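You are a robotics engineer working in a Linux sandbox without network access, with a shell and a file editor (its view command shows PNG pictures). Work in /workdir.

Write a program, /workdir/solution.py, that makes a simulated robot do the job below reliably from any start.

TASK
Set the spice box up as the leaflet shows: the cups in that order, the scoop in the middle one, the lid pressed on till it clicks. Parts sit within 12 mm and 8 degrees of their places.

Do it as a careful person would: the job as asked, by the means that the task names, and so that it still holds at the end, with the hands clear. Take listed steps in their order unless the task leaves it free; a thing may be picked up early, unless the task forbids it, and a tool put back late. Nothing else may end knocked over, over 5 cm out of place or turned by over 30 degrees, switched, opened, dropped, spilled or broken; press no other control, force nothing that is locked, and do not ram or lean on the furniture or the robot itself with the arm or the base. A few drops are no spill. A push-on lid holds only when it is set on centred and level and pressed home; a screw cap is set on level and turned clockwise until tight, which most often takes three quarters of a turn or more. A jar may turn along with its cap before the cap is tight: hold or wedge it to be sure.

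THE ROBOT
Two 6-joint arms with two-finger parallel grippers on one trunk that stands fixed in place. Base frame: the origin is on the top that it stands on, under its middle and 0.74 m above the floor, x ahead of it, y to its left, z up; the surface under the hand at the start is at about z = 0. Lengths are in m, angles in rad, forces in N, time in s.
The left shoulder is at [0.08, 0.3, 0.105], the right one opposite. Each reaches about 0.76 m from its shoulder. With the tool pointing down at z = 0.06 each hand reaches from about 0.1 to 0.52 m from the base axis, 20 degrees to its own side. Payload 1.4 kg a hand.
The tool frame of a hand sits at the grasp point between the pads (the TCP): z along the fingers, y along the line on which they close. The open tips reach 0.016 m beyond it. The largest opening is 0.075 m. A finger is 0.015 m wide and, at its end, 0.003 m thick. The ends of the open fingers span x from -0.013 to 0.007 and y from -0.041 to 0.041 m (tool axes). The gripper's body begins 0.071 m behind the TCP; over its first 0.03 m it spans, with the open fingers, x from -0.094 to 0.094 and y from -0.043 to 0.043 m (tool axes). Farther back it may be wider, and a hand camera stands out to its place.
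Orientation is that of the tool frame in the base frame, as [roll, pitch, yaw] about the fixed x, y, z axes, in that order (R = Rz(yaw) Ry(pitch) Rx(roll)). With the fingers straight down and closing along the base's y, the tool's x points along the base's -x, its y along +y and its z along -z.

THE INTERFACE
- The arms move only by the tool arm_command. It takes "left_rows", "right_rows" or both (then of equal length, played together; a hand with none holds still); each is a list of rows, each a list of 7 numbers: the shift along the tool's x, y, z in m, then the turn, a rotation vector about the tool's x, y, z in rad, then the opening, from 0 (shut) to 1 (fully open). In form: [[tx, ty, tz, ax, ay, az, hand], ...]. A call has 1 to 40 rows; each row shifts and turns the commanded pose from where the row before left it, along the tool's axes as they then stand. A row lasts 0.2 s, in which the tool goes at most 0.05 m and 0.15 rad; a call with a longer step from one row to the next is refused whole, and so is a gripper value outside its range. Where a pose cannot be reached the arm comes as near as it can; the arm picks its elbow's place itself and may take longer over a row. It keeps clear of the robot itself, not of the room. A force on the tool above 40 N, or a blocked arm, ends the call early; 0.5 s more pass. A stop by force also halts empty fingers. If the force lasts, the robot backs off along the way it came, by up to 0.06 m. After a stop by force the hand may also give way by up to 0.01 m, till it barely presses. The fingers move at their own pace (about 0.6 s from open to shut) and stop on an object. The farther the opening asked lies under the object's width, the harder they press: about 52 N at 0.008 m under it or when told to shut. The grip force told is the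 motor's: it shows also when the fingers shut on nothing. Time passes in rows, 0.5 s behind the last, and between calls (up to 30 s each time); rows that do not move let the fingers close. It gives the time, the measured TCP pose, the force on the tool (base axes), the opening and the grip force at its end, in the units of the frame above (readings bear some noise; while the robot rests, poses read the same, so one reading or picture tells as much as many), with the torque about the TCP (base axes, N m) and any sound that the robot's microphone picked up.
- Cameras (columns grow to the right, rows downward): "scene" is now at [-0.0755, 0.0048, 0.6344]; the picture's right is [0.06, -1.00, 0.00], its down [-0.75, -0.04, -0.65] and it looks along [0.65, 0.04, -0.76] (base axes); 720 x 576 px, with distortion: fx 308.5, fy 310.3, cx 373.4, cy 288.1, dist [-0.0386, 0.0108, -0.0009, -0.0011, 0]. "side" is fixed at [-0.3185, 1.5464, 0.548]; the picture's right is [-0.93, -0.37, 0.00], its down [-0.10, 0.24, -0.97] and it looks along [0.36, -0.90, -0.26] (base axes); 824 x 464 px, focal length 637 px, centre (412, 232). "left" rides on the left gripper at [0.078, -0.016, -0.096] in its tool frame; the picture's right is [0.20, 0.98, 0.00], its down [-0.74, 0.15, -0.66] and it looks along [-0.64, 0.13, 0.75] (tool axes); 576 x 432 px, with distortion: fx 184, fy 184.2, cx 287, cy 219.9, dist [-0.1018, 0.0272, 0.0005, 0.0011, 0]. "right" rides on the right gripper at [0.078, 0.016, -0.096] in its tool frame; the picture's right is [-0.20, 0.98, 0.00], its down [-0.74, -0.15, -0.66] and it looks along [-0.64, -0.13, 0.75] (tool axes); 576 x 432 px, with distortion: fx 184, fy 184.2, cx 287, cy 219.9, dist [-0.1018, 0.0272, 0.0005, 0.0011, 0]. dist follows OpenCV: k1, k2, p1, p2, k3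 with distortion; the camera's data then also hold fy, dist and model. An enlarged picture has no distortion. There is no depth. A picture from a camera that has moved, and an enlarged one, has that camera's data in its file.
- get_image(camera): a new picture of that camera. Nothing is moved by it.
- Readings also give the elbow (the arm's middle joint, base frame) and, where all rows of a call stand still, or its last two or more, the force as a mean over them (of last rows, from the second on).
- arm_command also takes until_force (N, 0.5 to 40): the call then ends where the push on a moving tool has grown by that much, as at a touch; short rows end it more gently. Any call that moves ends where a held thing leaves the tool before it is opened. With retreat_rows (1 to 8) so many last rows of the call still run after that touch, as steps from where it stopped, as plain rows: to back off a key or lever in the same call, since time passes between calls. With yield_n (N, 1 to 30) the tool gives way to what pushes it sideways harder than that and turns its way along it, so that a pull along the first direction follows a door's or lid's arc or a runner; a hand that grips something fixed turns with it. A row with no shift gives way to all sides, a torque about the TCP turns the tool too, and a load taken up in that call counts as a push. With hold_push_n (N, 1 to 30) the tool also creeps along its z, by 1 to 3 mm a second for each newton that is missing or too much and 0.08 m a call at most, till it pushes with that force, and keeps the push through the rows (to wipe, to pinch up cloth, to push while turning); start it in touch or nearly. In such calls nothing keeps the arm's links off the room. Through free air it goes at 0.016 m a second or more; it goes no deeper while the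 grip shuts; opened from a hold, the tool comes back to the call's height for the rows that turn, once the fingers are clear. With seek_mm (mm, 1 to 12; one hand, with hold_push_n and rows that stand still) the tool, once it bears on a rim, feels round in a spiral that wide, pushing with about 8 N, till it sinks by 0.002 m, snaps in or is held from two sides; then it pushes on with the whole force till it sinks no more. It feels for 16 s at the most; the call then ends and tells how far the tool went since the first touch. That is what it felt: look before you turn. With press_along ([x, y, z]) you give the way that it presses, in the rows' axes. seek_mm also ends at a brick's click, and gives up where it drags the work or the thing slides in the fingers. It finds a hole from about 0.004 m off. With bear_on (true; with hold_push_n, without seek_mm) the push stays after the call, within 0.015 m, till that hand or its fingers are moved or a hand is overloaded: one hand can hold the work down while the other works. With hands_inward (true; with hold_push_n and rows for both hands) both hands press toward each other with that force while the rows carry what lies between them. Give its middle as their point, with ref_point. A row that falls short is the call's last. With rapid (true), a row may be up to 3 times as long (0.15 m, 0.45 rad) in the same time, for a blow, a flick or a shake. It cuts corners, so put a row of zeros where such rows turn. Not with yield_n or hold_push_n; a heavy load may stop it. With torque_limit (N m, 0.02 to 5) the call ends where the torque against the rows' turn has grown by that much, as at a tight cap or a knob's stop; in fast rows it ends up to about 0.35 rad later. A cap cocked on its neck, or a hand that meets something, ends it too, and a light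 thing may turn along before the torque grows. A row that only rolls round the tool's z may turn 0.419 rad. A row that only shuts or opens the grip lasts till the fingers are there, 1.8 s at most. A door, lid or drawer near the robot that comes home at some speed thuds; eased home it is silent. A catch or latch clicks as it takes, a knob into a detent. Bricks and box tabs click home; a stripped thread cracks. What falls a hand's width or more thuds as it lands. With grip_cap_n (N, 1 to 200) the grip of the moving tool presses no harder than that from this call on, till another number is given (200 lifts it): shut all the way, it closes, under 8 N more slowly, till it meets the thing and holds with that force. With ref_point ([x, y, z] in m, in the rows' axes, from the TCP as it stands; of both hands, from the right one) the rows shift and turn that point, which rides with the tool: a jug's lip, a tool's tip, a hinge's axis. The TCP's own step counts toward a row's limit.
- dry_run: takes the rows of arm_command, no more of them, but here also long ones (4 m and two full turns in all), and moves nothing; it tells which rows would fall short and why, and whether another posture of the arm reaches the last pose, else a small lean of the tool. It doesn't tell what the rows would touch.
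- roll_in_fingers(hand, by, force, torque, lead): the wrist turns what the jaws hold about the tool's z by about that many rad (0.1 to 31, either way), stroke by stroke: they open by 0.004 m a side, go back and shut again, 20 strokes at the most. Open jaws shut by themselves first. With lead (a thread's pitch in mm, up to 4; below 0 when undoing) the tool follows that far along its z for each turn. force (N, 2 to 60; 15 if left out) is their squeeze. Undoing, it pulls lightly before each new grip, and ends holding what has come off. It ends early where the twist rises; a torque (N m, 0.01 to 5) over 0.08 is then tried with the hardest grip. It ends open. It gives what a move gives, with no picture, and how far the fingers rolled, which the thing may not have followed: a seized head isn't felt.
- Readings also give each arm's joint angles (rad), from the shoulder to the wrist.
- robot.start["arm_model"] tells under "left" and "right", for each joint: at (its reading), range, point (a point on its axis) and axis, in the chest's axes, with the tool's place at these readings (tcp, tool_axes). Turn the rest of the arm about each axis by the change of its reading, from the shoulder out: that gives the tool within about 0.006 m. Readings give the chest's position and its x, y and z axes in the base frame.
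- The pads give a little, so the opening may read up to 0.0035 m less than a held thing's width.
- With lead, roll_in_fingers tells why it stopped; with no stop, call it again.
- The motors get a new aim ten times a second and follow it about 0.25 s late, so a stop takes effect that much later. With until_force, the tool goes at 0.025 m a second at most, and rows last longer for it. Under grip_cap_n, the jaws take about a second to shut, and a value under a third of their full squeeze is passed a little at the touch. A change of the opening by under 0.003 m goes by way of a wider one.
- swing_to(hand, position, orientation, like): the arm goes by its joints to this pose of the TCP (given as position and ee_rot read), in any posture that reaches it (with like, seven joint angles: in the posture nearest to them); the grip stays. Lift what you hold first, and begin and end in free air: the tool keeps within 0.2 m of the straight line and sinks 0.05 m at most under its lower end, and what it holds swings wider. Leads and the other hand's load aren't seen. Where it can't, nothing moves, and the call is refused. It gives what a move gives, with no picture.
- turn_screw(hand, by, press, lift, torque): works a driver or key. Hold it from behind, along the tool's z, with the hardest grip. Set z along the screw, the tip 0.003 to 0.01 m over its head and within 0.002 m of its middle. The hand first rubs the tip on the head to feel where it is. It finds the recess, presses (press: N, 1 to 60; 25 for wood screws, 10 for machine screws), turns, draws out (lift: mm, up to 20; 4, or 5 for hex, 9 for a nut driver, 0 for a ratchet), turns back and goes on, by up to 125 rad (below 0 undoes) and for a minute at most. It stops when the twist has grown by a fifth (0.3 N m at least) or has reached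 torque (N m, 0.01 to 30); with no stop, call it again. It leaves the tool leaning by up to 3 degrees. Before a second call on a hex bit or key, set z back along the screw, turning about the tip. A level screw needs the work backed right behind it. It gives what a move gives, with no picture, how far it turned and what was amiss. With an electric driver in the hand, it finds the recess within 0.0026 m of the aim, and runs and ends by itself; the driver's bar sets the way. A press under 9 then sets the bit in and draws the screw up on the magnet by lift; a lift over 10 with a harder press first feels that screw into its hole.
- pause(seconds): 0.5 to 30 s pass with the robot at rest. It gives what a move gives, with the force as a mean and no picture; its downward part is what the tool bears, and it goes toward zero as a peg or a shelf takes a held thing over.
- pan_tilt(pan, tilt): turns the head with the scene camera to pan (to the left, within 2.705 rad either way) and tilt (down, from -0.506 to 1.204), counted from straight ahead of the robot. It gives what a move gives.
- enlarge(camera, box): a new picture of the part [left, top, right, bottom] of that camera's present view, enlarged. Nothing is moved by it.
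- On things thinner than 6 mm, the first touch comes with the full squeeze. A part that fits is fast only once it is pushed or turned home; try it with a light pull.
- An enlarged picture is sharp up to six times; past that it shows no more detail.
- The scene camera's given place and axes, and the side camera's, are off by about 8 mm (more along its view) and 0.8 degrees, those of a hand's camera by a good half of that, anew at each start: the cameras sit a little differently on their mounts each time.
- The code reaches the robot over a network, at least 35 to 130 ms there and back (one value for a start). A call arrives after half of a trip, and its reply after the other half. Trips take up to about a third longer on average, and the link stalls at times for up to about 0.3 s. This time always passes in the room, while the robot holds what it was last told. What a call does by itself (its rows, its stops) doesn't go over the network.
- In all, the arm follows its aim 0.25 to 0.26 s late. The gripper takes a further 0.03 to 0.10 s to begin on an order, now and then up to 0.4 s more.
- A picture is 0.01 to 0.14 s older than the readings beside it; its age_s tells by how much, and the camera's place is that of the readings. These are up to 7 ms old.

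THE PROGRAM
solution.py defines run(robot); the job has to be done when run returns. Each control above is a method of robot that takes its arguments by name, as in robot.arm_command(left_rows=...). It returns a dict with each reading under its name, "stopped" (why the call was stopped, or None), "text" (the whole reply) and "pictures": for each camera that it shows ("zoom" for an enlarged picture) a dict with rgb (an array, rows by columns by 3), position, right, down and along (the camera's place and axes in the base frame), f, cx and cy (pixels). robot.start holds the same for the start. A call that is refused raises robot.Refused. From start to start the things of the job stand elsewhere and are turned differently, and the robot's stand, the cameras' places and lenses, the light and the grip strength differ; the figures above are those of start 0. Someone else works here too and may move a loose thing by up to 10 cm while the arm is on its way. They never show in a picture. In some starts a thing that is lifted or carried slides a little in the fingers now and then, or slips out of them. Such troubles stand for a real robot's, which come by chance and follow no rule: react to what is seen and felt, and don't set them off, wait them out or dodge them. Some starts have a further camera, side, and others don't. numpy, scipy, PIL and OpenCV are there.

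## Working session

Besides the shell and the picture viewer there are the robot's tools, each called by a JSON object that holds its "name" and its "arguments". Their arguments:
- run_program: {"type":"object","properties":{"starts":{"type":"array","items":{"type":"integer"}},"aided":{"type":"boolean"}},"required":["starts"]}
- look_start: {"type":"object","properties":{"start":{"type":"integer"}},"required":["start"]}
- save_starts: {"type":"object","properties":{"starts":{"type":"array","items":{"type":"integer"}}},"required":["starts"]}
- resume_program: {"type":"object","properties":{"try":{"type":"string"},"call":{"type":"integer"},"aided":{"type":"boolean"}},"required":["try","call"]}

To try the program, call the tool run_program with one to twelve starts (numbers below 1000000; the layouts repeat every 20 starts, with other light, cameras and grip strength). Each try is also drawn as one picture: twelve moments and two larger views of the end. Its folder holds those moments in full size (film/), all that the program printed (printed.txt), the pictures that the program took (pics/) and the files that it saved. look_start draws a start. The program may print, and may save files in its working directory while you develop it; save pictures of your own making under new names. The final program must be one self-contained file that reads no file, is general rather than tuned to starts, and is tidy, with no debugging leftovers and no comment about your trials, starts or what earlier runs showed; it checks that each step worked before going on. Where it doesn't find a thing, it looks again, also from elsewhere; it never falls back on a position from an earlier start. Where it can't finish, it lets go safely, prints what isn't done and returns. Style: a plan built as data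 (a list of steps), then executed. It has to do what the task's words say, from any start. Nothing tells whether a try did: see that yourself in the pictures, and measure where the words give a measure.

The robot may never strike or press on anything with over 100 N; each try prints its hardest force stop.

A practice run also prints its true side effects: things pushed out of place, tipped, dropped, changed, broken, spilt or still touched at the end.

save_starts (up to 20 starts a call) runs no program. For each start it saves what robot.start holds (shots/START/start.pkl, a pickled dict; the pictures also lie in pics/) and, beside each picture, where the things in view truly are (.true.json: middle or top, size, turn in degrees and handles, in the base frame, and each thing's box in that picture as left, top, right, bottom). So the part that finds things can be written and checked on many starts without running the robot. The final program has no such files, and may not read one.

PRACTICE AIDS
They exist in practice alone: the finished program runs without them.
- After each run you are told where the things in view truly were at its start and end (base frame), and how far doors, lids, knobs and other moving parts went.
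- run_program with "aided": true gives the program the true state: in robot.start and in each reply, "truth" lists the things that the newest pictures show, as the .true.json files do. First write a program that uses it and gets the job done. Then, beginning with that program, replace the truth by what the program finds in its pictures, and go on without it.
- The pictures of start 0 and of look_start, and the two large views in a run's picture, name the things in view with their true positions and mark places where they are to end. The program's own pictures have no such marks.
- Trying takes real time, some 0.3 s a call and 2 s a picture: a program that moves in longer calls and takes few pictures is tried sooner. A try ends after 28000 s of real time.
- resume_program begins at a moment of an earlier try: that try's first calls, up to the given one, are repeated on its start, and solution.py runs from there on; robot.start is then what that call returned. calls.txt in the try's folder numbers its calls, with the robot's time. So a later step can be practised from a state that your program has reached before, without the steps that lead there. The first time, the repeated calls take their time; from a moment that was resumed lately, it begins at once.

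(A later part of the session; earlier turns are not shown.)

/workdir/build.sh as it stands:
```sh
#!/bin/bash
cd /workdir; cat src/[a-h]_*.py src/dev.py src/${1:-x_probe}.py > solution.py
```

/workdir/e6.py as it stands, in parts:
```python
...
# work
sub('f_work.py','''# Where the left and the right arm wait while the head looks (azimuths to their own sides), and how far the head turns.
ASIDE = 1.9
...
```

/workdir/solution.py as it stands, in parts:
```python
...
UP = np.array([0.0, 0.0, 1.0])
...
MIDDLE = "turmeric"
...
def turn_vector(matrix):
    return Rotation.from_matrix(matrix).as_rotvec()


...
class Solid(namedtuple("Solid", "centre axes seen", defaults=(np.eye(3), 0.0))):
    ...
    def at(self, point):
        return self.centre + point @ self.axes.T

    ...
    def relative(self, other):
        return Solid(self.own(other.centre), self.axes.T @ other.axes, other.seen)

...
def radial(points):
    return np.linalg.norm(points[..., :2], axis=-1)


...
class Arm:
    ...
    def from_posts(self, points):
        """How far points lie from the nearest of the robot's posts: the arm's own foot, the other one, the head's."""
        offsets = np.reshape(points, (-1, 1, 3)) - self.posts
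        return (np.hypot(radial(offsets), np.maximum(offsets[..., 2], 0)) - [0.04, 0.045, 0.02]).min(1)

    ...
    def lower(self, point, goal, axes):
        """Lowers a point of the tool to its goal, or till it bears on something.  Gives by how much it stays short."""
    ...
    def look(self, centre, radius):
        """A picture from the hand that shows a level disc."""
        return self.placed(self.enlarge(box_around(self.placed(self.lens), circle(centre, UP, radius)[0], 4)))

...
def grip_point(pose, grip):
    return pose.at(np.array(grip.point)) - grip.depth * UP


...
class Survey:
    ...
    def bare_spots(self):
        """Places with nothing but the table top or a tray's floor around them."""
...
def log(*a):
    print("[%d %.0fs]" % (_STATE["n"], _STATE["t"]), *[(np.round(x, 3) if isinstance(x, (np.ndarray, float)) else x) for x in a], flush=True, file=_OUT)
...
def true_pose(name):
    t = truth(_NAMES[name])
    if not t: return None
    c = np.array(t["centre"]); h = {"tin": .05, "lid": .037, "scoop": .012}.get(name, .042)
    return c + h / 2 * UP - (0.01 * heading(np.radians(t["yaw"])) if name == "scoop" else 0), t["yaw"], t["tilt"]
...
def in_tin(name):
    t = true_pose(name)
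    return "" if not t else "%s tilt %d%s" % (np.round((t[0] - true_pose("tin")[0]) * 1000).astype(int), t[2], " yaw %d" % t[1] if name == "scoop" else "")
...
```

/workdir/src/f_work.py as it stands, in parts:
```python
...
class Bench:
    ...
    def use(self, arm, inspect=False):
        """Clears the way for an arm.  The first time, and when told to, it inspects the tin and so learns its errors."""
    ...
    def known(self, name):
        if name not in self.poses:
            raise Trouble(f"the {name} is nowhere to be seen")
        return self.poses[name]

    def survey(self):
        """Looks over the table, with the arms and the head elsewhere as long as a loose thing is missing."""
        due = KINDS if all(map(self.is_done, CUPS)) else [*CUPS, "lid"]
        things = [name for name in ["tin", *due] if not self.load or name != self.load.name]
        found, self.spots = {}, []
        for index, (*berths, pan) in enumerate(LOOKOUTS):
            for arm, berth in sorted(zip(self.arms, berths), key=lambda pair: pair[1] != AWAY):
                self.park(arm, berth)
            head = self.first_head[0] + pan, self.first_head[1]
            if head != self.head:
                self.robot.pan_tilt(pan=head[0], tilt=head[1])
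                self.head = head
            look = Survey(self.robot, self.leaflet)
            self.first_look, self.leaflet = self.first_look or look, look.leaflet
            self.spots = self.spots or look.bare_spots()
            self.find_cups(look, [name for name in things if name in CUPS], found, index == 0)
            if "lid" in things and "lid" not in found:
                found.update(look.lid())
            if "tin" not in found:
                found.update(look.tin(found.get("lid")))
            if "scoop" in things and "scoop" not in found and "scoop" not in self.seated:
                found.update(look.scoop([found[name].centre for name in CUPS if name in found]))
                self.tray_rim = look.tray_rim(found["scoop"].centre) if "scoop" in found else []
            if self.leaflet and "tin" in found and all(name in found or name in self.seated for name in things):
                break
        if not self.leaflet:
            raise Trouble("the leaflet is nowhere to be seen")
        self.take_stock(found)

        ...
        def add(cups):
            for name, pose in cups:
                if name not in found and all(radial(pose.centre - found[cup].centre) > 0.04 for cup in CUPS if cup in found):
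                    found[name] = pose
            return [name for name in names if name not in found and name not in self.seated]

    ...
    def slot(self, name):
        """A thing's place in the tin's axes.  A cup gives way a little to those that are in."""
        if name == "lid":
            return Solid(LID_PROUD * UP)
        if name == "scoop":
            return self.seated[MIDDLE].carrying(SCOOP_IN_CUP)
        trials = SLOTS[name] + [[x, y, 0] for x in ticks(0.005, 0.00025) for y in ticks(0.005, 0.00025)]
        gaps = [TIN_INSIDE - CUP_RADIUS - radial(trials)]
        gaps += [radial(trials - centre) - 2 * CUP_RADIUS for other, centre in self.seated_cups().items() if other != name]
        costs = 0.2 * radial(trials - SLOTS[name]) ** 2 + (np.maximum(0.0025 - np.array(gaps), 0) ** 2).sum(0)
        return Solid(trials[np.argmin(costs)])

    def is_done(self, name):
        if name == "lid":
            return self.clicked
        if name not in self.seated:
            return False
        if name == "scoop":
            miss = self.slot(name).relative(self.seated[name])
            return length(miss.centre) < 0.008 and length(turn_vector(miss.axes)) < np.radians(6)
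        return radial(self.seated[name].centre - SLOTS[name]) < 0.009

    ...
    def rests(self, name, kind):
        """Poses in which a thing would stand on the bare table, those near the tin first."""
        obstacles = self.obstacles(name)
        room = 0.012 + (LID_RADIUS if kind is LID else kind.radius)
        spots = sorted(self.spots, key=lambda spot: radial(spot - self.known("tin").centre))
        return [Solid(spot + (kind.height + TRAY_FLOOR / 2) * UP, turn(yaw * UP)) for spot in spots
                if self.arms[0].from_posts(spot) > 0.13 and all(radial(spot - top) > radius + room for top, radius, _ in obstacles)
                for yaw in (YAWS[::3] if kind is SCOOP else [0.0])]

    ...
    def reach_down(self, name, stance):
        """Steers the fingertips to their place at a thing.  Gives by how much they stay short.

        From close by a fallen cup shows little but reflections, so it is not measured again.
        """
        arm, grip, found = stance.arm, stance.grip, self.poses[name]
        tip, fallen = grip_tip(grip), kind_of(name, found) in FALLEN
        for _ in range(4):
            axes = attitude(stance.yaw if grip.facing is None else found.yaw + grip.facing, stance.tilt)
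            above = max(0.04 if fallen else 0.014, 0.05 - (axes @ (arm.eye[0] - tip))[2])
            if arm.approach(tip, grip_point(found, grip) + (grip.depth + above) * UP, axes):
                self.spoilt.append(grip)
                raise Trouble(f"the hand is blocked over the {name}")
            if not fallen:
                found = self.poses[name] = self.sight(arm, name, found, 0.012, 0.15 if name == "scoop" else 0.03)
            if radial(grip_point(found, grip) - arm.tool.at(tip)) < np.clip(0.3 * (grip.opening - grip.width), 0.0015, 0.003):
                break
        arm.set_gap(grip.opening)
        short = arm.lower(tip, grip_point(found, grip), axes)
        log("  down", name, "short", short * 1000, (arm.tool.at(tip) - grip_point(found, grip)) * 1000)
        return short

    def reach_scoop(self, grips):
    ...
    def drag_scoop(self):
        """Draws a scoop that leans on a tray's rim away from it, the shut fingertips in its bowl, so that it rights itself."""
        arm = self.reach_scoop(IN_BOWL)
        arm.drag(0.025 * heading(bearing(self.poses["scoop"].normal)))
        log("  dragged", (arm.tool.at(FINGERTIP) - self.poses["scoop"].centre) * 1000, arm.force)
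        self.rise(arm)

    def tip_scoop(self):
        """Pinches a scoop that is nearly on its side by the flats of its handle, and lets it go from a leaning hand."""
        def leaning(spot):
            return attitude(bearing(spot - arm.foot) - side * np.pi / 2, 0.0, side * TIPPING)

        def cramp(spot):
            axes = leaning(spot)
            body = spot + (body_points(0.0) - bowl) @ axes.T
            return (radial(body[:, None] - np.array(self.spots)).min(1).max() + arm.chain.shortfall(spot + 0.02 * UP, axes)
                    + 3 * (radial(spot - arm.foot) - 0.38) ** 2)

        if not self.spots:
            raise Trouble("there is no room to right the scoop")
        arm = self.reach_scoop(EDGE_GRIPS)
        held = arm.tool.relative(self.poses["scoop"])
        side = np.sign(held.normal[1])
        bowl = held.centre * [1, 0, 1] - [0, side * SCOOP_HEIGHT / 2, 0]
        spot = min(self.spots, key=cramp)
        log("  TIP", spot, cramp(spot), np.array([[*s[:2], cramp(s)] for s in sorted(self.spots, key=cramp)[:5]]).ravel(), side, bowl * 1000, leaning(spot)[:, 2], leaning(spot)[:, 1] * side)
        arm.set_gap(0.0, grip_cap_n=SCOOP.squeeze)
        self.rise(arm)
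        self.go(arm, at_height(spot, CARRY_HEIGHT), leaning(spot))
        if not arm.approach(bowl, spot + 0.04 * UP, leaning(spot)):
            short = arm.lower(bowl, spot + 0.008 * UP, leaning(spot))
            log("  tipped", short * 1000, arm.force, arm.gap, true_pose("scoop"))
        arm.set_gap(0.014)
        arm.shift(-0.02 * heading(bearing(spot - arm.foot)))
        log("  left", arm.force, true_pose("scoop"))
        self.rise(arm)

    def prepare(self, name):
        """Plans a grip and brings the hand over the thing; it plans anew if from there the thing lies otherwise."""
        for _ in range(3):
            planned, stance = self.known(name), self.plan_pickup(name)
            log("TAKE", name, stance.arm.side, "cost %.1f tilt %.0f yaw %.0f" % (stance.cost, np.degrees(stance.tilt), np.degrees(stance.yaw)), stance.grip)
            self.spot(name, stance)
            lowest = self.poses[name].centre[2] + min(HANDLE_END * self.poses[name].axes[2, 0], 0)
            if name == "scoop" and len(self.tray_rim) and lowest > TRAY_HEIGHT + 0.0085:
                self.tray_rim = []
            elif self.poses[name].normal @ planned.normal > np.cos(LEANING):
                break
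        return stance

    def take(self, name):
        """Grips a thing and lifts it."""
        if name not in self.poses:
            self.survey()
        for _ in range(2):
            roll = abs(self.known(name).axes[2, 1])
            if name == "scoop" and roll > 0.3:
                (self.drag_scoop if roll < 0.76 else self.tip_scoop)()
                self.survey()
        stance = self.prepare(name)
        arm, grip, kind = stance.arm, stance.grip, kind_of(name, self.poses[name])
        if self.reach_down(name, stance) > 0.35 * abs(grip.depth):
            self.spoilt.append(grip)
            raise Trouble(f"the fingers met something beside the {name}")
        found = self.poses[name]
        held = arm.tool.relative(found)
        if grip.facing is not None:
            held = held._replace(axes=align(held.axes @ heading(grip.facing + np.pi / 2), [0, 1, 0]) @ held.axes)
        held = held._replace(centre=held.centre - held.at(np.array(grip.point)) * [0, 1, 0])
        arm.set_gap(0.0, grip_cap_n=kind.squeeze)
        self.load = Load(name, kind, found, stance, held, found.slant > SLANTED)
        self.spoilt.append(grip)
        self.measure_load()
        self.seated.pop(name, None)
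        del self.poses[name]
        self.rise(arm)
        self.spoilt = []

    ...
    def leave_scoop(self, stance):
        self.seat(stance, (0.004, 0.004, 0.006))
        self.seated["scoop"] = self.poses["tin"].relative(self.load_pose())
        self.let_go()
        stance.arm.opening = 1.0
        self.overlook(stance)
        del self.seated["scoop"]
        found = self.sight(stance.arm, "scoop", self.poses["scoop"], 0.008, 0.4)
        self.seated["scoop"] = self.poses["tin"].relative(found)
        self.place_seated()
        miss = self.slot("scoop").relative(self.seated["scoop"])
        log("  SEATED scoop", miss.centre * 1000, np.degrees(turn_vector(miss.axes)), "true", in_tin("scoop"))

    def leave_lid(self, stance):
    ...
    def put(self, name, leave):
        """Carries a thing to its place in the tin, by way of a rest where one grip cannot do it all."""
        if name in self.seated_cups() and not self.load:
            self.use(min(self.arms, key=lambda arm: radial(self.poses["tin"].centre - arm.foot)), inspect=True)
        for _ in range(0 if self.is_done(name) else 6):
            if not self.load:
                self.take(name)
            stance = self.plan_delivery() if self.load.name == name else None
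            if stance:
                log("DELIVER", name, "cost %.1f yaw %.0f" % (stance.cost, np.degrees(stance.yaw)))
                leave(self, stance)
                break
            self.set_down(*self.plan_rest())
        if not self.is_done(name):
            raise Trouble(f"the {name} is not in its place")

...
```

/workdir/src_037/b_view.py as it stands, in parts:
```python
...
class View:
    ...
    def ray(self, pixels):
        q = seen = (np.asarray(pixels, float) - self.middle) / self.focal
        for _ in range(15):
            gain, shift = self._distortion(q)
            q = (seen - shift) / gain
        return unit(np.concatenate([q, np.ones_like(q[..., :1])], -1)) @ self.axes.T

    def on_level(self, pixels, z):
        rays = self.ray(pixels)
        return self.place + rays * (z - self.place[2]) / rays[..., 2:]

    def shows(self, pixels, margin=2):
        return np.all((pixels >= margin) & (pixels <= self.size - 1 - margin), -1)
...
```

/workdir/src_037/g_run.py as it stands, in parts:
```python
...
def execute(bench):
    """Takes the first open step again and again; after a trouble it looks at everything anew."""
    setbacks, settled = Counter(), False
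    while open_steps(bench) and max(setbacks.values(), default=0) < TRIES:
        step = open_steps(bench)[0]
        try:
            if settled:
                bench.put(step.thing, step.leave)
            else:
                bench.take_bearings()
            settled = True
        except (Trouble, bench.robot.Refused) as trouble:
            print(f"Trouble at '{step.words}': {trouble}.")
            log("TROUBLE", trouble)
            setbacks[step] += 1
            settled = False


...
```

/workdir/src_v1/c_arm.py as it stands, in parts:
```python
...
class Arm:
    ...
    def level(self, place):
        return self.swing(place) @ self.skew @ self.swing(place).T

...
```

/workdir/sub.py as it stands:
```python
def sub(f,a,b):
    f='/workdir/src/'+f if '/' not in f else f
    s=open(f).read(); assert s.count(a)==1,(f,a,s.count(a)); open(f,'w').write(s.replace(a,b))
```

```bash
cd /workdir; python - <<'E'
from sub import sub
sub('f_work.py', '''            short = arm.lower(bowl, spot + 0.008 * UP, leaning(spot))
            log("  tipped", short * 1000, arm.force, arm.gap, true_pose("scoop"))
''', '''            arm.lower(bowl, spot + 0.008 * UP, leaning(spot))
            log("  tipped", arm.force, arm.gap, true_pose("scoop"))
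''')
sub('f_work.py', '''            self.spots = self.spots or look.bare_spots()
''', '''            self.spots = self.spots or [spot for spot in look.bare_spots() if self.arms[0].from_posts(spot) > 0.13]
''')
sub('f_work.py', '''                if self.arms[0].from_posts(spot) > 0.13 and all(radial(spot - top) > radius + room for top, radius, _ in obstacles)
''', '''                if all(radial(spot - top) > radius + room for top, radius, _ in obstacles)
''')
sub('f_work.py', '''        short = arm.lower(tip, grip_point(found, grip), axes)
        log("  down", name, "short", short * 1000, (arm.tool.at(tip) - grip_point(found, grip)) * 1000)
        return short
''', '''        return arm.lower(tip, grip_point(found, grip), axes)
''')
sub('f_work.py', '''        miss = self.slot("scoop").relative(self.seated["scoop"])
        log("  SEATED scoop", miss.centre * 1000, np.degrees(turn_vector(miss.axes)), "true", in_tin("scoop"))
''', '''        log("  SEATED scoop", self.slot("scoop").relative(self.seated["scoop"]).centre * 1000, "true", in_tin("scoop"))
''')
sub('f_work.py', '''            self.use(min(self.arms, key=lambda arm: radial(self.poses["tin"].centre - arm.foot)), inspect=True)
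        for _ in range(0 if self.is_done(name) else 6):
''', '''            self.use(min(self.arms, key=lambda arm: radial(self.poses["tin"].centre - arm.foot)), inspect=True)
            if self.is_done(name):
                return
        for _ in range(6):
''')
sub('f_work.py', '''        if name not in self.seated:
            return False
        if name == "scoop":
''', '''        if name not in self.seated or name == "scoop" and MIDDLE not in self.seated:
            return False
        if name == "scoop":
''')
sub('f_work.py', '''        for _ in range(2):
            roll = abs(self.known(name).axes[2, 1])
            if name == "scoop" and roll > 0.3:
                (self.drag_scoop if roll < 0.76 else self.tip_scoop)()
                self.survey()
''', '''        if name == "scoop":
            self.right_scoop()
''')
sub('f_work.py', '''    def prepare(self, name):
''', '''    def right_scoop(self):
        """Rights a scoop that is rolled too far to be gripped level."""
        for _ in range(2):
            roll = abs(self.known("scoop").axes[2, 1])
            if roll < 0.3:
                return
            if roll < 0.76:
                self.drag_scoop()
            else:
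                self.tip_scoop()
            self.survey()

    def prepare(self, name):
''')
sub('g_run.py', '''        except (Trouble, bench.robot.Refused) as trouble:''', '''        except (Trouble, bench.robot.Refused, np.linalg.LinAlgError) as trouble:''')
E
cat > final.sh <<'E'
#!/bin/bash
cd /workdir; cat src/[a-h]_*.py | grep -v '^ *log(' > solution.py
E
chmod +x final.sh; ./final.sh; cat > unused.py <<'E'
import ast,collections,builtins,symtable
src=open('solution.py').read(); tree=ast.parse(src)
loads=collections.Counter()
for n in ast.walk(tree):
    if isinstance(n,ast.Name) and isinstance(n.ctx,ast.Load): loads[n.id]+=1
    if isinstance(n,ast.Attribute) and isinstance(n.ctx,ast.Load): loads[n.attr]+=1
defs=set()
for n in ast.walk(tree):
    if isinstance(n,(ast.FunctionDef,ast.ClassDef)):
        defs.add(n.name)
        if not loads[n.name] and not n.name.startswith('__'): print('unused def',n.name)
    if isinstance(n,ast.Name) and isinstance(n.ctx,ast.Store):
        defs.add(n.id)
        if not loads[n.id] and n.id!='_': print('unused name',n.id,n.lineno)
    if isinstance(n,ast.Attribute) and isinstance(n.ctx,ast.Store) and not loads[n.attr]: print('unused attr',n.attr,n.lineno)
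    if isinstance(n,ast.arg): defs.add(n.arg)
    if isinstance(n,ast.ExceptHandler) and n.name: defs.add(n.name)
    if isinstance(n,(ast.Import,ast.ImportFrom)):
        for a in n.names:
            defs.add(a.asname or a.name)
            if not loads[a.asname or a.name]: print('unused import',a.name)
for n in ast.walk(tree):
    if isinstance(n,ast.Name) and isinstance(n.ctx,ast.Load) and n.id not in defs and not hasattr(builtins,n.id): print('undefined',n.id,n.lineno)
    if isinstance(n,ast.FunctionDef):
        l={m.id for m in ast.walk(n) if isinstance(m,ast.Name) and isinstance(m.ctx,ast.Load)}
        for m in ast.walk(n):
            if isinstance(m,ast.Name) and isinstance(m.ctx,ast.Store) and m.id not in l and m.id!='_': print('unused local',n.name,m.id)
        for a in n.args.args:
            if a.arg not in l and a.arg!='self': print('unused arg',n.name,a.arg)
L=src.splitlines(); print(len(L),'lines; longest',max(map(len,L)), 'over 120:',sum(len(x)>120 for x in L))
E
python unused.py; grep -n "log(\|truth\|true_" solution.py | grep -v np.log; python -c "import solution"
```

```text
unused def run
unused def on_level
unused arg twist place
1907 lines; longest 129 over 120: 39
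```

```bash
cd /workdir; python - <<'E'
from sub import sub
sub('b_view.py', '''    def on_level(self, pixels, z):
        rays = self.ray(pixels)
        return self.place + rays * (z - self.place[2]) / rays[..., 2:]

''', '')
E
./final.sh; python unused.py; python -c "import solution"; cp solution.py final_v1.py
```

```text
unused def run
unused arg twist place
1903 lines; longest 129 over 120: 39
```

{"name": "run_program", "arguments": {"starts": [100,101,102,103,104,105,106,107,108,109], "aided": false}}

```text
start 100: the program ran to its end; ended at 696 s after 366 calls; force stops 0; side effects: none; picture: runs/040_start100/film.png
truly, at the start (base frame, m): round spice tin middle [0.354, -0.034, 0.025], turned -4.0 degrees; turmeric cup middle [0.578, 0.2, 0.021], turned -34.0 degrees; red chilli cup middle [0.416, 0.182, 0.025], turned 29.0 degrees; coconut cup middle [0.307, 0.278, 0.025], turned -102.0 degrees; mustard seed cup middle [0.283, 0.173, 0.025], turned 108.0 degrees; pink salt cup middle [0.43, 0.407, 0.021], turned -5.0 degrees; cardamom cup middle [0.176, 0.184, 0.021], turned 138.0 degrees; cumin cup middle [0.393, 0.281, 0.025], turned 33.0 degrees; spice scoop middle [0.221, -0.277, 0.008], turned 94.0 degrees; spice tin lid middle [0.378, -0.29, 0.023], turned -89.0 degrees; teal tray middle [0.361, -0.32, 0.006], turned -89.0 degrees; blue tray middle [0.369, 0.235, 0.006], turned -90.0 degrees; leaflet middle [0.64, -0.116, 0.133], turned -90.0 degrees; tea masala tin middle [0.429, 0.342, -0.281], turned -96.0 degrees; yellow tray middle [0.374, 0.39, -0.314], turned -90.0 degrees
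truly, at the end (base frame, m): round spice tin middle [0.354, -0.034, 0.025], turned -4.0 degrees; turmeric cup middle [0.354, -0.033, 0.025], turned -74.0 degrees; red chilli cup middle [0.411, -0.03, 0.025], turned 38.0 degrees; coconut cup middle [0.383, -0.083, 0.025], turned -162.0 degrees; mustard seed cup middle [0.324, -0.085, 0.025], turned 88.0 degrees; pink salt cup middle [0.294, -0.034, 0.025], turned -35.0 degrees; cardamom cup middle [0.324, 0.017, 0.025], turned 78.0 degrees; cumin cup middle [0.381, 0.019, 0.025], turned 103.0 degrees; spice scoop middle [0.354, -0.032, 0.039], turned -87.0 degrees; spice tin lid middle [0.354, -0.034, 0.06], turned -50.0 degrees
Trouble at 'put the chilli cup in its place': the hand's camera does not find the chilli where it was.
The spice box is set up.

start 101: the program ran to its end; ended at 778 s after 428 calls; force stops 0; side effects: none; picture: runs/040_start101/film.png
truly, at the start (base frame, m): round spice tin middle [0.292, -0.061, 0.025], turned -97.0 degrees; turmeric cup middle [0.312, 0.252, 0.025], turned 2.0 degrees; red chilli cup middle [0.452, 0.157, 0.025], turned 139.0 degrees; coconut cup middle [0.273, 0.336, 0.025], turned 21.0 degrees; mustard seed cup middle [0.162, 0.208, 0.021], turned -69.0 degrees; pink salt cup middle [0.537, 0.24, 0.021], turned -91.0 degrees; cardamom cup middle [0.335, 0.141, 0.025], turned 132.0 degrees; cumin cup middle [0.446, 0.252, 0.025], turned 64.0 degrees; spice scoop middle [0.249, -0.338, 0.008], turned 52.0 degrees; spice tin lid middle [0.406, -0.292, 0.023], turned -89.0 degrees; teal tray middle [0.388, -0.322, 0.006], turned -89.0 degrees; blue tray middle [0.369, 0.235, 0.006], turned -90.0 degrees; leaflet middle [0.64,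 -0.031, 0.133], turned -90.0 degrees
truly, at the end (base frame, m): round spice tin middle [0.292, -0.061, 0.025], turned -97.0 degrees; turmeric cup middle [0.291, -0.061, 0.025], turned -48.0 degrees; red chilli cup middle [0.351, -0.063, 0.025], turned 140.0 degrees; coconut cup middle [0.32, -0.114, 0.025], turned -60.0 degrees; mustard seed cup middle [0.262, -0.113, 0.025], turned -109.0 degrees; pink salt cup middle [0.232, -0.063, 0.025], turned -100.0 degrees; cardamom cup middle [0.26, -0.01, 0.025], turned 82.0 degrees; cumin cup middle [0.319, -0.011, 0.025], turned -47.0 degrees; spice scoop middle [0.292, -0.062, 0.039], turned -90.0 degrees; spice tin lid middle [0.292, -0.061, 0.06], turned -49.0 degrees
Trouble at 'put the chilli cup in its place': the left arm was stopped as it rose: stopped in row 8 (left hand): the held thing left the tool; the commanded pose is now the measured one.
Trouble at 'lay the scoop in the middle cup': the fingers met something beside the scoop.
Trouble at 'lay the scoop in the middle cup': the fingers met something beside the scoop.
The spice box is set up.

start 102: the program ran to its end; ended at 718 s after 373 calls; force stops 0; side effects: none; picture: runs/040_start102/film.png
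truly, at the start (base frame, m): round spice tin middle [0.373, 0.037, 0.025], turned -88.0 degrees; turmeric cup middle [0.237, 0.537, 0.021], turned 144.0 degrees; red chilli cup middle [0.606, 0.316, 0.021], turned -6.0 degrees; coconut cup middle [0.174, 0.357, 0.021], turned -167.0 degrees; mustard seed cup middle [0.442, 0.505, 0.021], turned 114.0 degrees; pink salt cup middle [0.165, 0.263, 0.021], turned -129.0 degrees; cardamom cup middle [0.189, 0.148, 0.021], turned 71.0 degrees; cumin cup middle [0.372, 0.269, 0.025], turned 105.0 degrees; spice scoop middle [0.221, -0.164, 0.006], turned 8.0 degrees; spice tin lid middle [0.396, -0.207, 0.023], turned -91.0 degrees; teal tray middle [0.378, -0.237, 0.006], turned -91.0 degrees; blue tray middle [0.369, 0.335, 0.006], turned -90.0 degrees; blue basket middle [0.414, -0.688, 0.018], turned 0.0 degrees; leaflet middle [0.641, 0.04, 0.133], turned -92.0 degrees; folded yellow t-shirt middle [0.187, -0.655, 0.01], turned -91.0 degrees; folded yellow t-shirt middle [0.183, -0.659, 0.03], turned -89.0 degrees
truly, at the end (base frame, m): round spice tin middle [0.372, 0.037, 0.025], turned -88.0 degrees; turmeric cup middle [0.371, 0.037, 0.025], turned 55.0 degrees; red chilli cup middle [0.428, 0.038, 0.025], turned 153.0 degrees; coconut cup middle [0.401, -0.014, 0.025], turned 63.0 degrees; mustard seed cup middle [0.341, -0.015, 0.025], turned 114.0 degrees; pink salt cup middle [0.312, 0.036, 0.025], turned -180.0 degrees; cardamom cup middle [0.341, 0.089, 0.025], turned 30.0 degrees; cumin cup middle [0.4, 0.089, 0.025], turned 174.0 degrees; spice scoop middle [0.371, 0.039, 0.039], turned -88.0 degrees; spice tin lid middle [0.372, 0.037, 0.06], turned -62.0 degrees
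Trouble at 'put the chilli cup in its place': the left arm was stopped on its way: stopped in row 11 (left hand): the held thing left the tool; the commanded pose is now the measured one.
Trouble at 'put the chilli cup in its place': the hand's camera does not find the chilli where it was.
The spice box is set up.

start 103: the program ran to its end; ended at 989 s after 609 calls; force stops 0; side effects: none; picture: runs/040_start103/film.png
truly, at the start (base frame, m): round spice tin middle [0.363, 0.008, 0.025], turned 9.0 degrees; turmeric cup middle [0.189, 0.137, 0.021], turned -30.0 degrees; red chilli cup middle [0.357, 0.47, 0.021], turned -16.0 degrees; coconut cup middle [0.414, 0.237, 0.025], turned 96.0 degrees; mustard seed cup middle [0.204, 0.038, 0.021], turned -83.0 degrees; pink salt cup middle [0.216, 0.33, 0.021], turned 100.0 degrees; cardamom cup middle [0.16, 0.235, 0.021], turned -18.0 degrees; cumin cup middle [0.391, 0.315, 0.025], turned -175.0 degrees; spice scoop middle [0.164, -0.219, 0.006], turned 155.0 degrees; spice tin lid middle [0.41, -0.232, 0.023], turned -90.0 degrees; blue tray middle [0.38, 0.28, 0.006], turned -88.0 degrees; teal tray middle [0.392, -0.262, 0.006], turned -90.0 degrees; leaflet middle [0.648, 0.007, 0.133], turned -91.0 degrees
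truly, at the end (base frame, m): round spice tin middle [0.366, 0.011, 0.025], turned 7.0 degrees; turmeric cup middle [0.365, 0.011, 0.025], turned -21.0 degrees; red chilli cup middle [0.422, 0.009, 0.025], turned -48.0 degrees; coconut cup middle [0.392, -0.043, 0.025], turned 34.0 degrees; mustard seed cup middle [0.336, -0.041, 0.025], turned 114.0 degrees; pink salt cup middle [0.306, 0.012, 0.025], turned 41.0 degrees; cardamom cup middle [0.338, 0.063, 0.025], turned -118.0 degrees; cumin cup middle [0.396, 0.062, 0.025], turned -120.0 degrees; spice scoop middle [0.365, 0.01, 0.039], turned -91.0 degrees; spice tin lid middle [0.366, 0.011, 0.06], turned -60.0 degrees
Trouble at 'put the mustard cup in its place': the right arm was stopped as it rose: stopped in row 8 (right hand): the held thing left the tool; the commanded pose is now the measured one.
Trouble at 'put the mustard cup in its place': the left arm was stopped on its way: the arm fell short.
Trouble at 'put the mustard cup in its place': the left arm was stopped as it rose: the arm fell short.
Trouble at 'put the mustard cup in its place': the right arm was stopped as it rose: stopped in row 8 (right hand): the held thing left the tool; the commanded pose is now the measured one.
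The spice box is set up.

start 104: the program ran to its end; ended at 722 s after 380 calls; force stops 0; side effects: none; picture: runs/040_start104/film.png
truly, at the start (base frame, m): round spice tin middle [0.368, -0.155, 0.025], turned -96.0 degrees; turmeric cup middle [0.102, 0.126, 0.021], turned -134.0 degrees; red chilli cup middle [0.591, 0.155, 0.021], turned 140.0 degrees; coconut cup middle [0.372, 0.093, 0.025], turned 113.0 degrees; mustard seed cup middle [0.155, 0.025, 0.021], turned 175.0 degrees; pink salt cup middle [0.414, 0.211, 0.025], turned 112.0 degrees; cardamom cup middle [0.316, 0.234, 0.025], turned 4.0 degrees; cumin cup middle [0.196, 0.128, 0.021], turned -141.0 degrees; spice scoop middle [0.171, -0.233, 0.006], turned -110.0 degrees; spice tin lid middle [0.359, -0.395, 0.023], turned -166.0 degrees; teal tray middle [0.385, -0.429, 0.006], turned -83.0 degrees; blue tray middle [0.369, 0.135, 0.006], turned -90.0 degrees; leaflet middle [0.652, -0.125, 0.133], turned -90.0 degrees
truly, at the end (base frame, m): round spice tin middle [0.368, -0.155, 0.025], turned -96.0 degrees; turmeric cup middle [0.367, -0.154, 0.025], turned 156.0 degrees; red chilli cup middle [0.427, -0.154, 0.025], turned 122.0 degrees; coconut cup middle [0.398, -0.205, 0.025], turned 164.0 degrees; mustard seed cup middle [0.337, -0.205, 0.025], turned 119.0 degrees; pink salt cup middle [0.309, -0.155, 0.025], turned 102.0 degrees; cardamom cup middle [0.338, -0.104, 0.025], turned -66.0 degrees; cumin cup middle [0.398, -0.103, 0.025], turned -151.0 degrees; spice scoop middle [0.366, -0.152, 0.039], turned -88.0 degrees; spice tin lid middle [0.368, -0.155, 0.06], turned -135.0 degrees
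Trouble at 'put the mustard cup in its place': the right arm was stopped as it rose: stopped in row 8 (right hand): the held thing left the tool; the commanded pose is now the measured one.
Trouble at 'put the mustard cup in its place': the hand's camera does not find the mustard where it was.
The spice box is set up.

start 105: the program ran to its end; ended at 689 s after 400 calls; force stops 0; side effects: none; picture: runs/040_start105/film.png
truly, at the start (base frame, m): round spice tin middle [0.378, -0.036, 0.025], turned -87.0 degrees; turmeric cup middle [0.377, 0.317, 0.025], turned 47.0 degrees; red chilli cup middle [0.481, 0.267, 0.025], turned -171.0 degrees; coconut cup middle [0.422, 0.146, 0.025], turned -136.0 degrees; mustard seed cup middle [0.19, 0.101, 0.021], turned -97.0 degrees; pink salt cup middle [0.391, 0.429, 0.021], turned -157.0 degrees; cardamom cup middle [0.291, 0.209, 0.025], turned -15.0 degrees; cumin cup middle [0.161, 0.251, 0.021], turned 108.0 degrees; spice scoop middle [0.251, -0.204, 0.01], turned -126.0 degrees; spice tin lid middle [0.391, -0.333, 0.023], turned 82.0 degrees; teal tray middle [0.363, -0.308, 0.006], turned -93.0 degrees; blue tray middle [0.389, 0.225, 0.006], turned -90.0 degrees; leaflet middle [0.649, 0.0, 0.133], turned -90.0 degrees
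truly, at the end (base frame, m): round spice tin middle [0.378, -0.035, 0.025], turned -86.0 degrees; turmeric cup middle [0.376, -0.034, 0.025], turned 1.0 degrees; red chilli cup middle [0.435, -0.034, 0.025], turned -171.0 degrees; coconut cup middle [0.407, -0.087, 0.025], turned 152.0 degrees; mustard seed cup middle [0.349, -0.087, 0.025], turned -140.0 degrees; pink salt cup middle [0.318, -0.037, 0.025], turned 164.0 degrees; cardamom cup middle [0.345, 0.017, 0.025], turned -74.0 degrees; cumin cup middle [0.406, 0.016, 0.025], turned 167.0 degrees; spice scoop middle [0.376, -0.033, 0.039], turned -88.0 degrees; spice tin lid middle [0.378, -0.035, 0.06], turned 134.0 degrees
Trouble at 'put the coconut cup in its place': the hand's camera does not find the coconut where it was.
The spice box is set up.

start 106: the program ran to its end; ended at 705 s after 351 calls; force stops 0; side effects: none; picture: runs/040_start106/film.png
truly, at the start (base frame, m): round spice tin middle [0.379, -0.055, 0.025], turned -176.0 degrees; turmeric cup middle [0.61, 0.298, 0.021], turned 131.0 degrees; red chilli cup middle [0.422, 0.442, 0.021], turned -61.0 degrees; coconut cup middle [0.364, 0.19, 0.025], turned 12.0 degrees; mustard seed cup middle [0.203, 0.216, 0.021], turned -179.0 degrees; pink salt cup middle [0.462, 0.144, 0.025], turned 177.0 degrees; cardamom cup middle [0.194, 0.094, 0.021], turned -71.0 degrees; cumin cup middle [0.373, 0.302, 0.025], turned 26.0 degrees; spice scoop middle [0.154, -0.162, 0.006], turned 82.0 degrees; spice tin lid middle [0.411, -0.363, 0.023], turned 165.0 degrees; blue tray middle [0.369, 0.235, 0.006], turned -90.0 degrees; teal tray middle [0.378, -0.339, 0.006], turned -84.0 degrees; leaflet middle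 [0.639, 0.007, 0.133], turned -91.0 degrees; tea masala tin middle [0.429, 0.342, -0.281], turned -96.0 degrees; sev box middle [0.326, 0.342, -0.293], turned -87.0 degrees; yellow tray middle [0.374, 0.39, -0.314], turned -90.0 degrees
truly, at the end (base frame, m): round spice tin middle [0.379, -0.055, 0.025], turned -176.0 degrees; turmeric cup middle [0.381, -0.059, 0.025], turned 81.0 degrees; red chilli cup middle [0.44, -0.061, 0.025], turned -93.0 degrees; coconut cup middle [0.41, -0.108, 0.025], turned -38.0 degrees; mustard seed cup middle [0.347, -0.107, 0.025], turned 142.0 degrees; pink salt cup middle [0.32, -0.057, 0.025], turned 168.0 degrees; cardamom cup middle [0.349, -0.005, 0.025], turned -91.0 degrees; cumin cup middle [0.409, -0.006, 0.025], turned 55.0 degrees; spice scoop middle [0.38, -0.061, 0.039], turned -91.0 degrees; spice tin lid middle [0.379, -0.055, 0.06], turned -145.0 degrees
Trouble at 'put the turmeric cup in its place': the hand's camera does not find the turmeric where it was.
The spice box is set up.

start 107: the program ran to its end; ended at 566 s after 345 calls; force stops 0; side effects: none; picture: runs/040_start107/film.png
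truly, at the start (base frame, m): round spice tin middle [0.367, 0.073, 0.025], turned -95.0 degrees; turmeric cup middle [0.197, 0.176, 0.021], turned 115.0 degrees; red chilli cup middle [0.44, 0.27, 0.025], turned -176.0 degrees; coconut cup middle [0.162, 0.003, 0.021], turned -47.0 degrees; mustard seed cup middle [0.286, 0.379, 0.025], turned -90.0 degrees; pink salt cup middle [0.153, 0.344, 0.021], turned 13.0 degrees; cardamom cup middle [0.547, 0.335, 0.021], turned 153.0 degrees; cumin cup middle [0.37, 0.438, 0.025], turned 15.0 degrees; spice scoop middle [0.29, -0.321, 0.018], turned 93.0 degrees; spice tin lid middle [0.34, -0.159, 0.023], turned -94.0 degrees; blue tray middle [0.369, 0.335, 0.006], turned -90.0 degrees; teal tray middle [0.369, -0.19, 0.006], turned -91.0 degrees; leaflet middle [0.633, 0.064, 0.133], turned -91.0 degrees; blue basket middle [0.414, -0.688, 0.018], turned 0.0 degrees; folded yellow t-shirt middle [0.187, -0.655, 0.01], turned -91.0 degrees; folded yellow t-shirt middle [0.183, -0.659, 0.03], turned -89.0 degrees
truly, at the end (base frame, m): round spice tin middle [0.367, 0.073, 0.025], turned -95.0 degrees; turmeric cup middle [0.365, 0.075, 0.025], turned 94.0 degrees; red chilli cup middle [0.424, 0.075, 0.025], turned -176.0 degrees; coconut cup middle [0.396, 0.024, 0.025], turned -48.0 degrees; mustard seed cup middle [0.338, 0.021, 0.025], turned -80.0 degrees; pink salt cup middle [0.307, 0.071, 0.025], turned -77.0 degrees; cardamom cup middle [0.333, 0.124, 0.025], turned 83.0 degrees; cumin cup middle [0.393, 0.126, 0.025], turned 44.0 degrees; spice scoop middle [0.367, 0.074, 0.039], turned -89.0 degrees; spice tin lid middle [0.367, 0.073, 0.06], turned -75.0 degrees
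The spice box is set up.

start 108: the program ran to its end; ended at 727 s after 383 calls; force stops 0; side effects: none; picture: runs/040_start108/film.png
truly, at the start (base frame, m): round spice tin middle [0.345, -0.274, 0.025], turned -90.0 degrees; turmeric cup middle [0.402, 0.215, 0.021], turned 44.0 degrees; red chilli cup middle [0.323, 0.105, 0.025], turned -178.0 degrees; coconut cup middle [0.176, -0.086, 0.021], turned -17.0 degrees; mustard seed cup middle [0.546, 0.073, 0.021], turned -165.0 degrees; pink salt cup middle [0.447, 0.021, 0.025], turned 93.0 degrees; cardamom cup middle [0.118, 0.025, 0.021], turned -24.0 degrees; cumin cup middle [0.459, -0.068, 0.025], turned 162.0 degrees; spice scoop middle [0.157, -0.503, 0.006], turned -179.0 degrees; spice tin lid middle [0.385, -0.536, 0.023], turned 2.0 degrees; leaflet middle [0.637, -0.296, 0.133], turned -92.0 degrees; teal tray middle [0.372, -0.535, 0.006], turned -90.0 degrees; blue tray middle [0.369, 0.035, 0.006], turned -90.0 degrees
truly, at the end (base frame, m): round spice tin middle [0.345, -0.274, 0.025], turned -90.0 degrees; turmeric cup middle [0.343, -0.274, 0.025], turned -16.0 degrees; red chilli cup middle [0.4, -0.274, 0.025], turned 122.0 degrees; coconut cup middle [0.368, -0.324, 0.025], turned -147.0 degrees; mustard seed cup middle [0.306, -0.32, 0.025], turned 167.0 degrees; pink salt cup middle [0.285, -0.266, 0.025], turned 24.0 degrees; cardamom cup middle [0.316, -0.22, 0.025], turned -63.0 degrees; cumin cup middle [0.375, -0.223, 0.025], turned -168.0 degrees; spice scoop middle [0.342, -0.274, 0.039], turned -94.0 degrees; spice tin lid middle [0.345, -0.274, 0.06], turned 43.0 degrees
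Trouble at 'put the turmeric cup in its place': the turmeric does not show in its place.
The spice box is set up.

start 109: the program ran to its end; ended at 593 s after 334 calls; force stops 0; side effects: none; picture: runs/040_start109/film.png
truly, at the start (base frame, m): round spice tin middle [0.323, -0.035, 0.025], turned 178.0 degrees; turmeric cup middle [0.466, 0.3, 0.025], turned 134.0 degrees; red chilli cup middle [0.468, 0.156, 0.025], turned 157.0 degrees; coconut cup middle [0.328, 0.145, 0.025], turned -115.0 degrees; mustard seed cup middle [0.294, 0.228, 0.025], turned 171.0 degrees; pink salt cup middle [0.362, 0.42, 0.021], turned 148.0 degrees; cardamom cup middle [0.173, 0.19, 0.021], turned 124.0 degrees; cumin cup middle [0.476, 0.025, 0.021], turned 32.0 degrees; spice scoop middle [0.197, -0.216, 0.006], turned 105.0 degrees; spice tin lid middle [0.382, -0.265, 0.023], turned -89.0 degrees; teal tray middle [0.365, -0.295, 0.006], turned -89.0 degrees; blue tray middle [0.369, 0.235, 0.006], turned -90.0 degrees; leaflet middle [0.634, 0.008, 0.133], turned -90.0 degrees
truly, at the end (base frame, m): round spice tin middle [0.323, -0.035, 0.025], turned 178.0 degrees; turmeric cup middle [0.323, -0.034, 0.025], turned 84.0 degrees; red chilli cup middle [0.38, -0.032, 0.025], turned 177.0 degrees; coconut cup middle [0.353, -0.085, 0.025], turned -166.0 degrees; mustard seed cup middle [0.292, -0.086, 0.025], turned 61.0 degrees; pink salt cup middle [0.262, -0.035, 0.025], turned 99.0 degrees; cardamom cup middle [0.291, 0.017, 0.025], turned 64.0 degrees; cumin cup middle [0.352, 0.019, 0.025], turned -58.0 degrees; spice scoop middle [0.321, -0.035, 0.039], turned -90.0 degrees; spice tin lid middle [0.323, -0.035, 0.06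], turned -49.0 degrees
Trouble at 'put the coconut cup in its place': the hand's camera does not find the coconut where it was.
The spice box is set up.
```

```bash
cd /workdir; ls runs/040_start108 runs/040_start108/film; cat > chk.py <<'E'
import numpy as np
R=0.0587
S=[np.zeros(2)]+[R*np.array([np.cos(-i*np.pi/3),np.sin(-i*np.pi/3)]) for i in range(6)]
def chk(n,tin,cups,scoop,yaw):
    d=[1000*np.linalg.norm(np.subtract(c,tin)-s) for c,s in zip(cups,S)]
    print(n,np.round(d,1),'scoop %.1f mm %d deg'%(1000*np.linalg.norm(np.subtract(scoop,tin)),yaw+90))
import re,sys
for line in open(sys.argv[1]):
    v=[float(x) for x in line.split()]
    chk(int(v[0]),v[1:3],np.reshape(v[3:17],(7,2)),v[17:19],v[19])
E
cat > e040.txt <<'E'
100 .354 -.034 .354 -.033 .411 -.03 .383 -.083 .324 -.085 .294 -.034 .324 .017 .381 .019 .354 -.032 -87
101 .292 -.061 .291 -.061 .351 -.063 .32 -.114 .262 -.113 .232 -.063 .26 -.01 .319 -.011 .292 -.062 -90
102 .372 .037 .371 .037 .428 .038 .401 -.014 .341 -.015 .312 .036 .341 .089 .4 .089 .371 .039 -88
103 .366 .011 .365 .011 .422 .009 .392 -.043 .336 -.041 .306 .012 .338 .063 .396 .062 .365 .01 -91
104 .368 -.155 .367 -.154 .427 -.154 .398 -.205 .337 -.205 .309 -.155 .338 -.104 .398 -.103 .366 -.152 -88
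105 .378 -.035 .376 -.034 .435 -.034 .407 -.087 .349 -.087 .318 -.037 .345 .017 .406 .016 .376 -.033 -88
106 .379 -.055 .381 -.059 .44 -.061 .41 -.108 .347 -.107 .32 -.057 .349 -.005 .409 -.006 .38 -.061 -91
107 .367 .073 .365 .075 .424 .075 .396 .024 .338 .021 .307 .071 .333 .124 .393 .126 .367 .074 -89
108 .345 -.274 .343 -.274 .4 -.274 .368 -.324 .306 -.32 .285 -.266 .316 -.22 .375 -.223 .342 -.274 -94
109 .323 -.035 .323 -.034 .38 -.032 .353 -.085 .292 -.086 .262 -.035 .291 .017 .352 .019 .321 -.035 -90
E
python chk.py e040.txt
```

```text
runs/040_start108:
calls.txt
film
film.png
pics
printed.txt
solution.py

runs/040_start108/film:
00_0s.png
01_26s.png
02_86s.png
03_117s.png
04_154s.png
05_194s.png
06_244s.png
07_315s.png
08_396s.png
09_492s.png
10_605s.png
11_727s.png
100 [1.  4.3 1.9 0.7 1.3 0.7 3.2] scoop 2.0 mm 3 deg
101 [1.  2.  2.6 1.3 2.4 2.7 2.5] scoop 1.0 mm 0 deg
102 [1.  2.9 0.4 2.  1.6 2.  1.8] scoop 2.2 mm 2 deg
103 [1.  3.4 4.6 1.3 1.6 1.8 0.7] scoop 1.4 mm -1 deg
104 [1.4 1.  1.1 1.8 0.3 0.7 1.3] scoop 3.6 mm 2 deg
105 [2.2 2.  1.2 1.2 2.4 3.8 1.4] scoop 2.8 mm 2 deg
106 [4.5 6.4 2.7 2.9 2.  1.1 1.9] scoop 6.1 mm -1 deg
107 [2.8 2.6 1.9 1.2 2.4 4.7 4. ] scoop 1.0 mm 1 deg
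108 [ 2.   3.7  6.4 10.8  8.1  3.2  0.7] scoop 3.0 mm -4 deg
109 [1.  3.4 1.1 1.7 2.3 2.9 3.2] scoop 2.0 mm 0 deg
```

View /workdir/runs/040_start108/film.png

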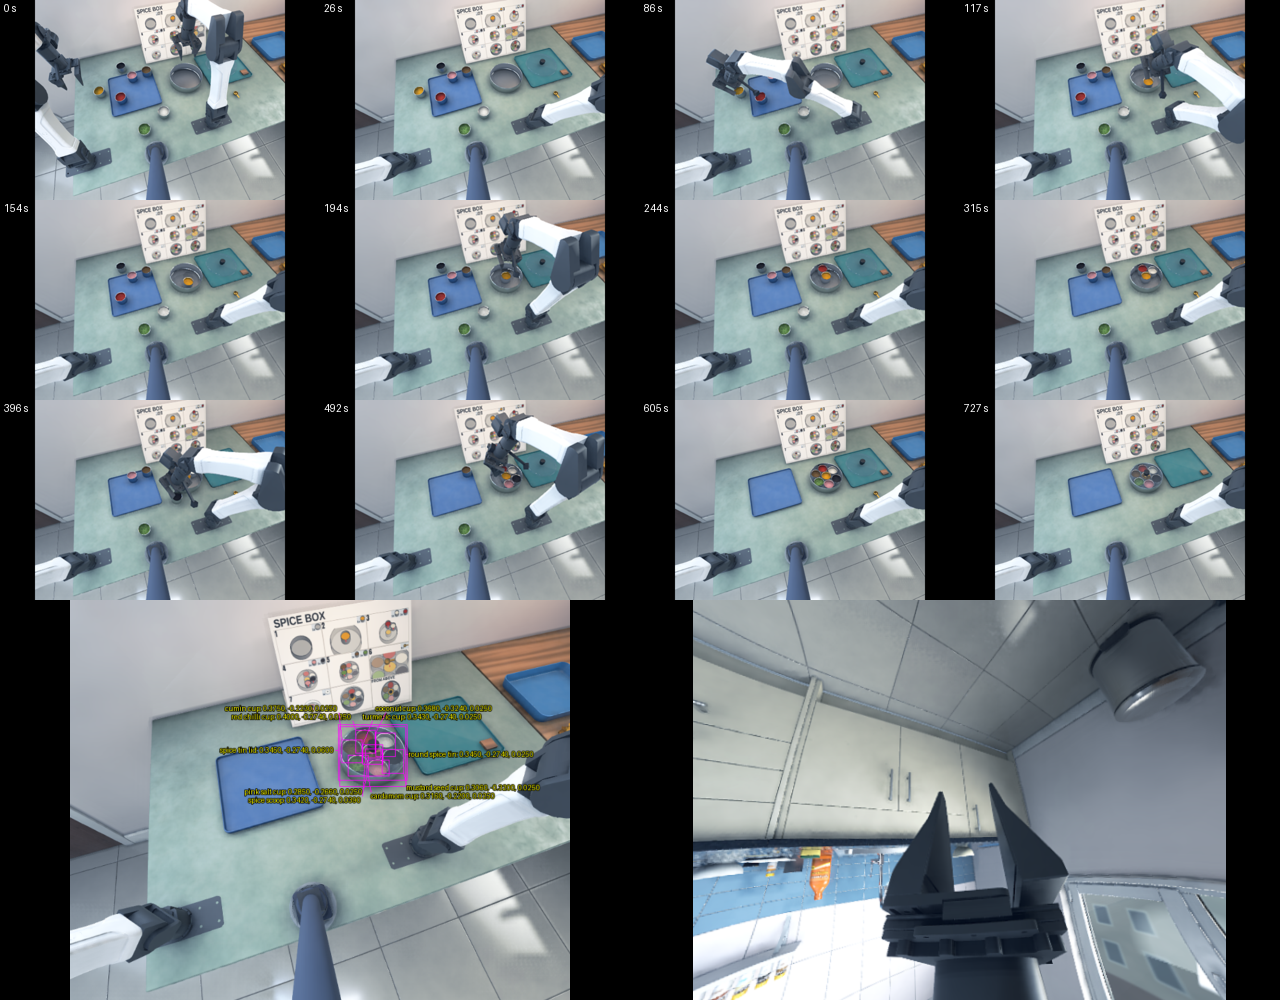

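View /workdir/runs/040_start103/film.png

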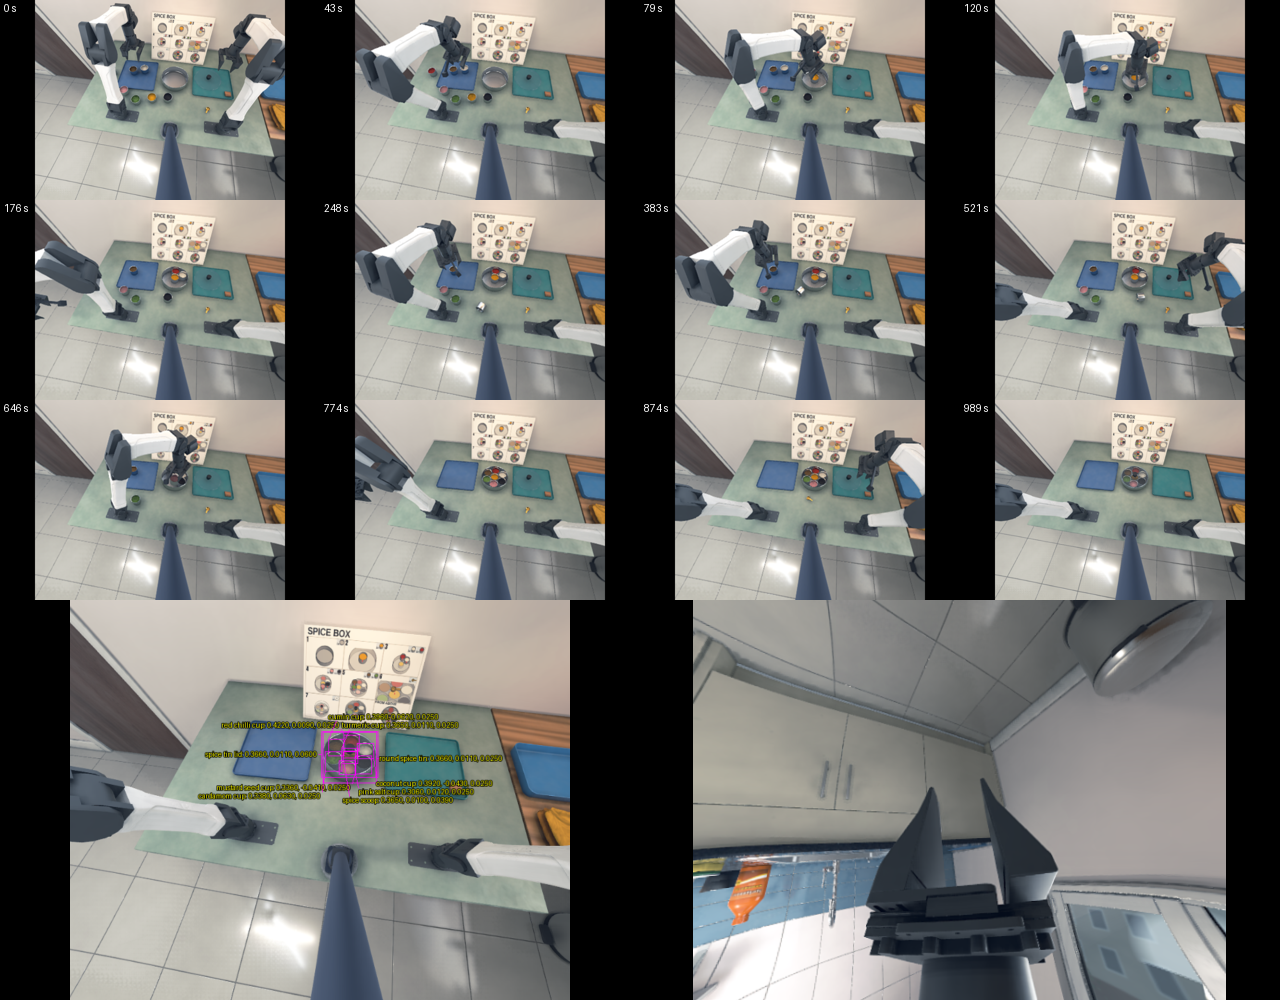

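```bash
cd /workdir; ./build.sh; ls runs/040_start103/pics | wc -l
```

```text
476
```

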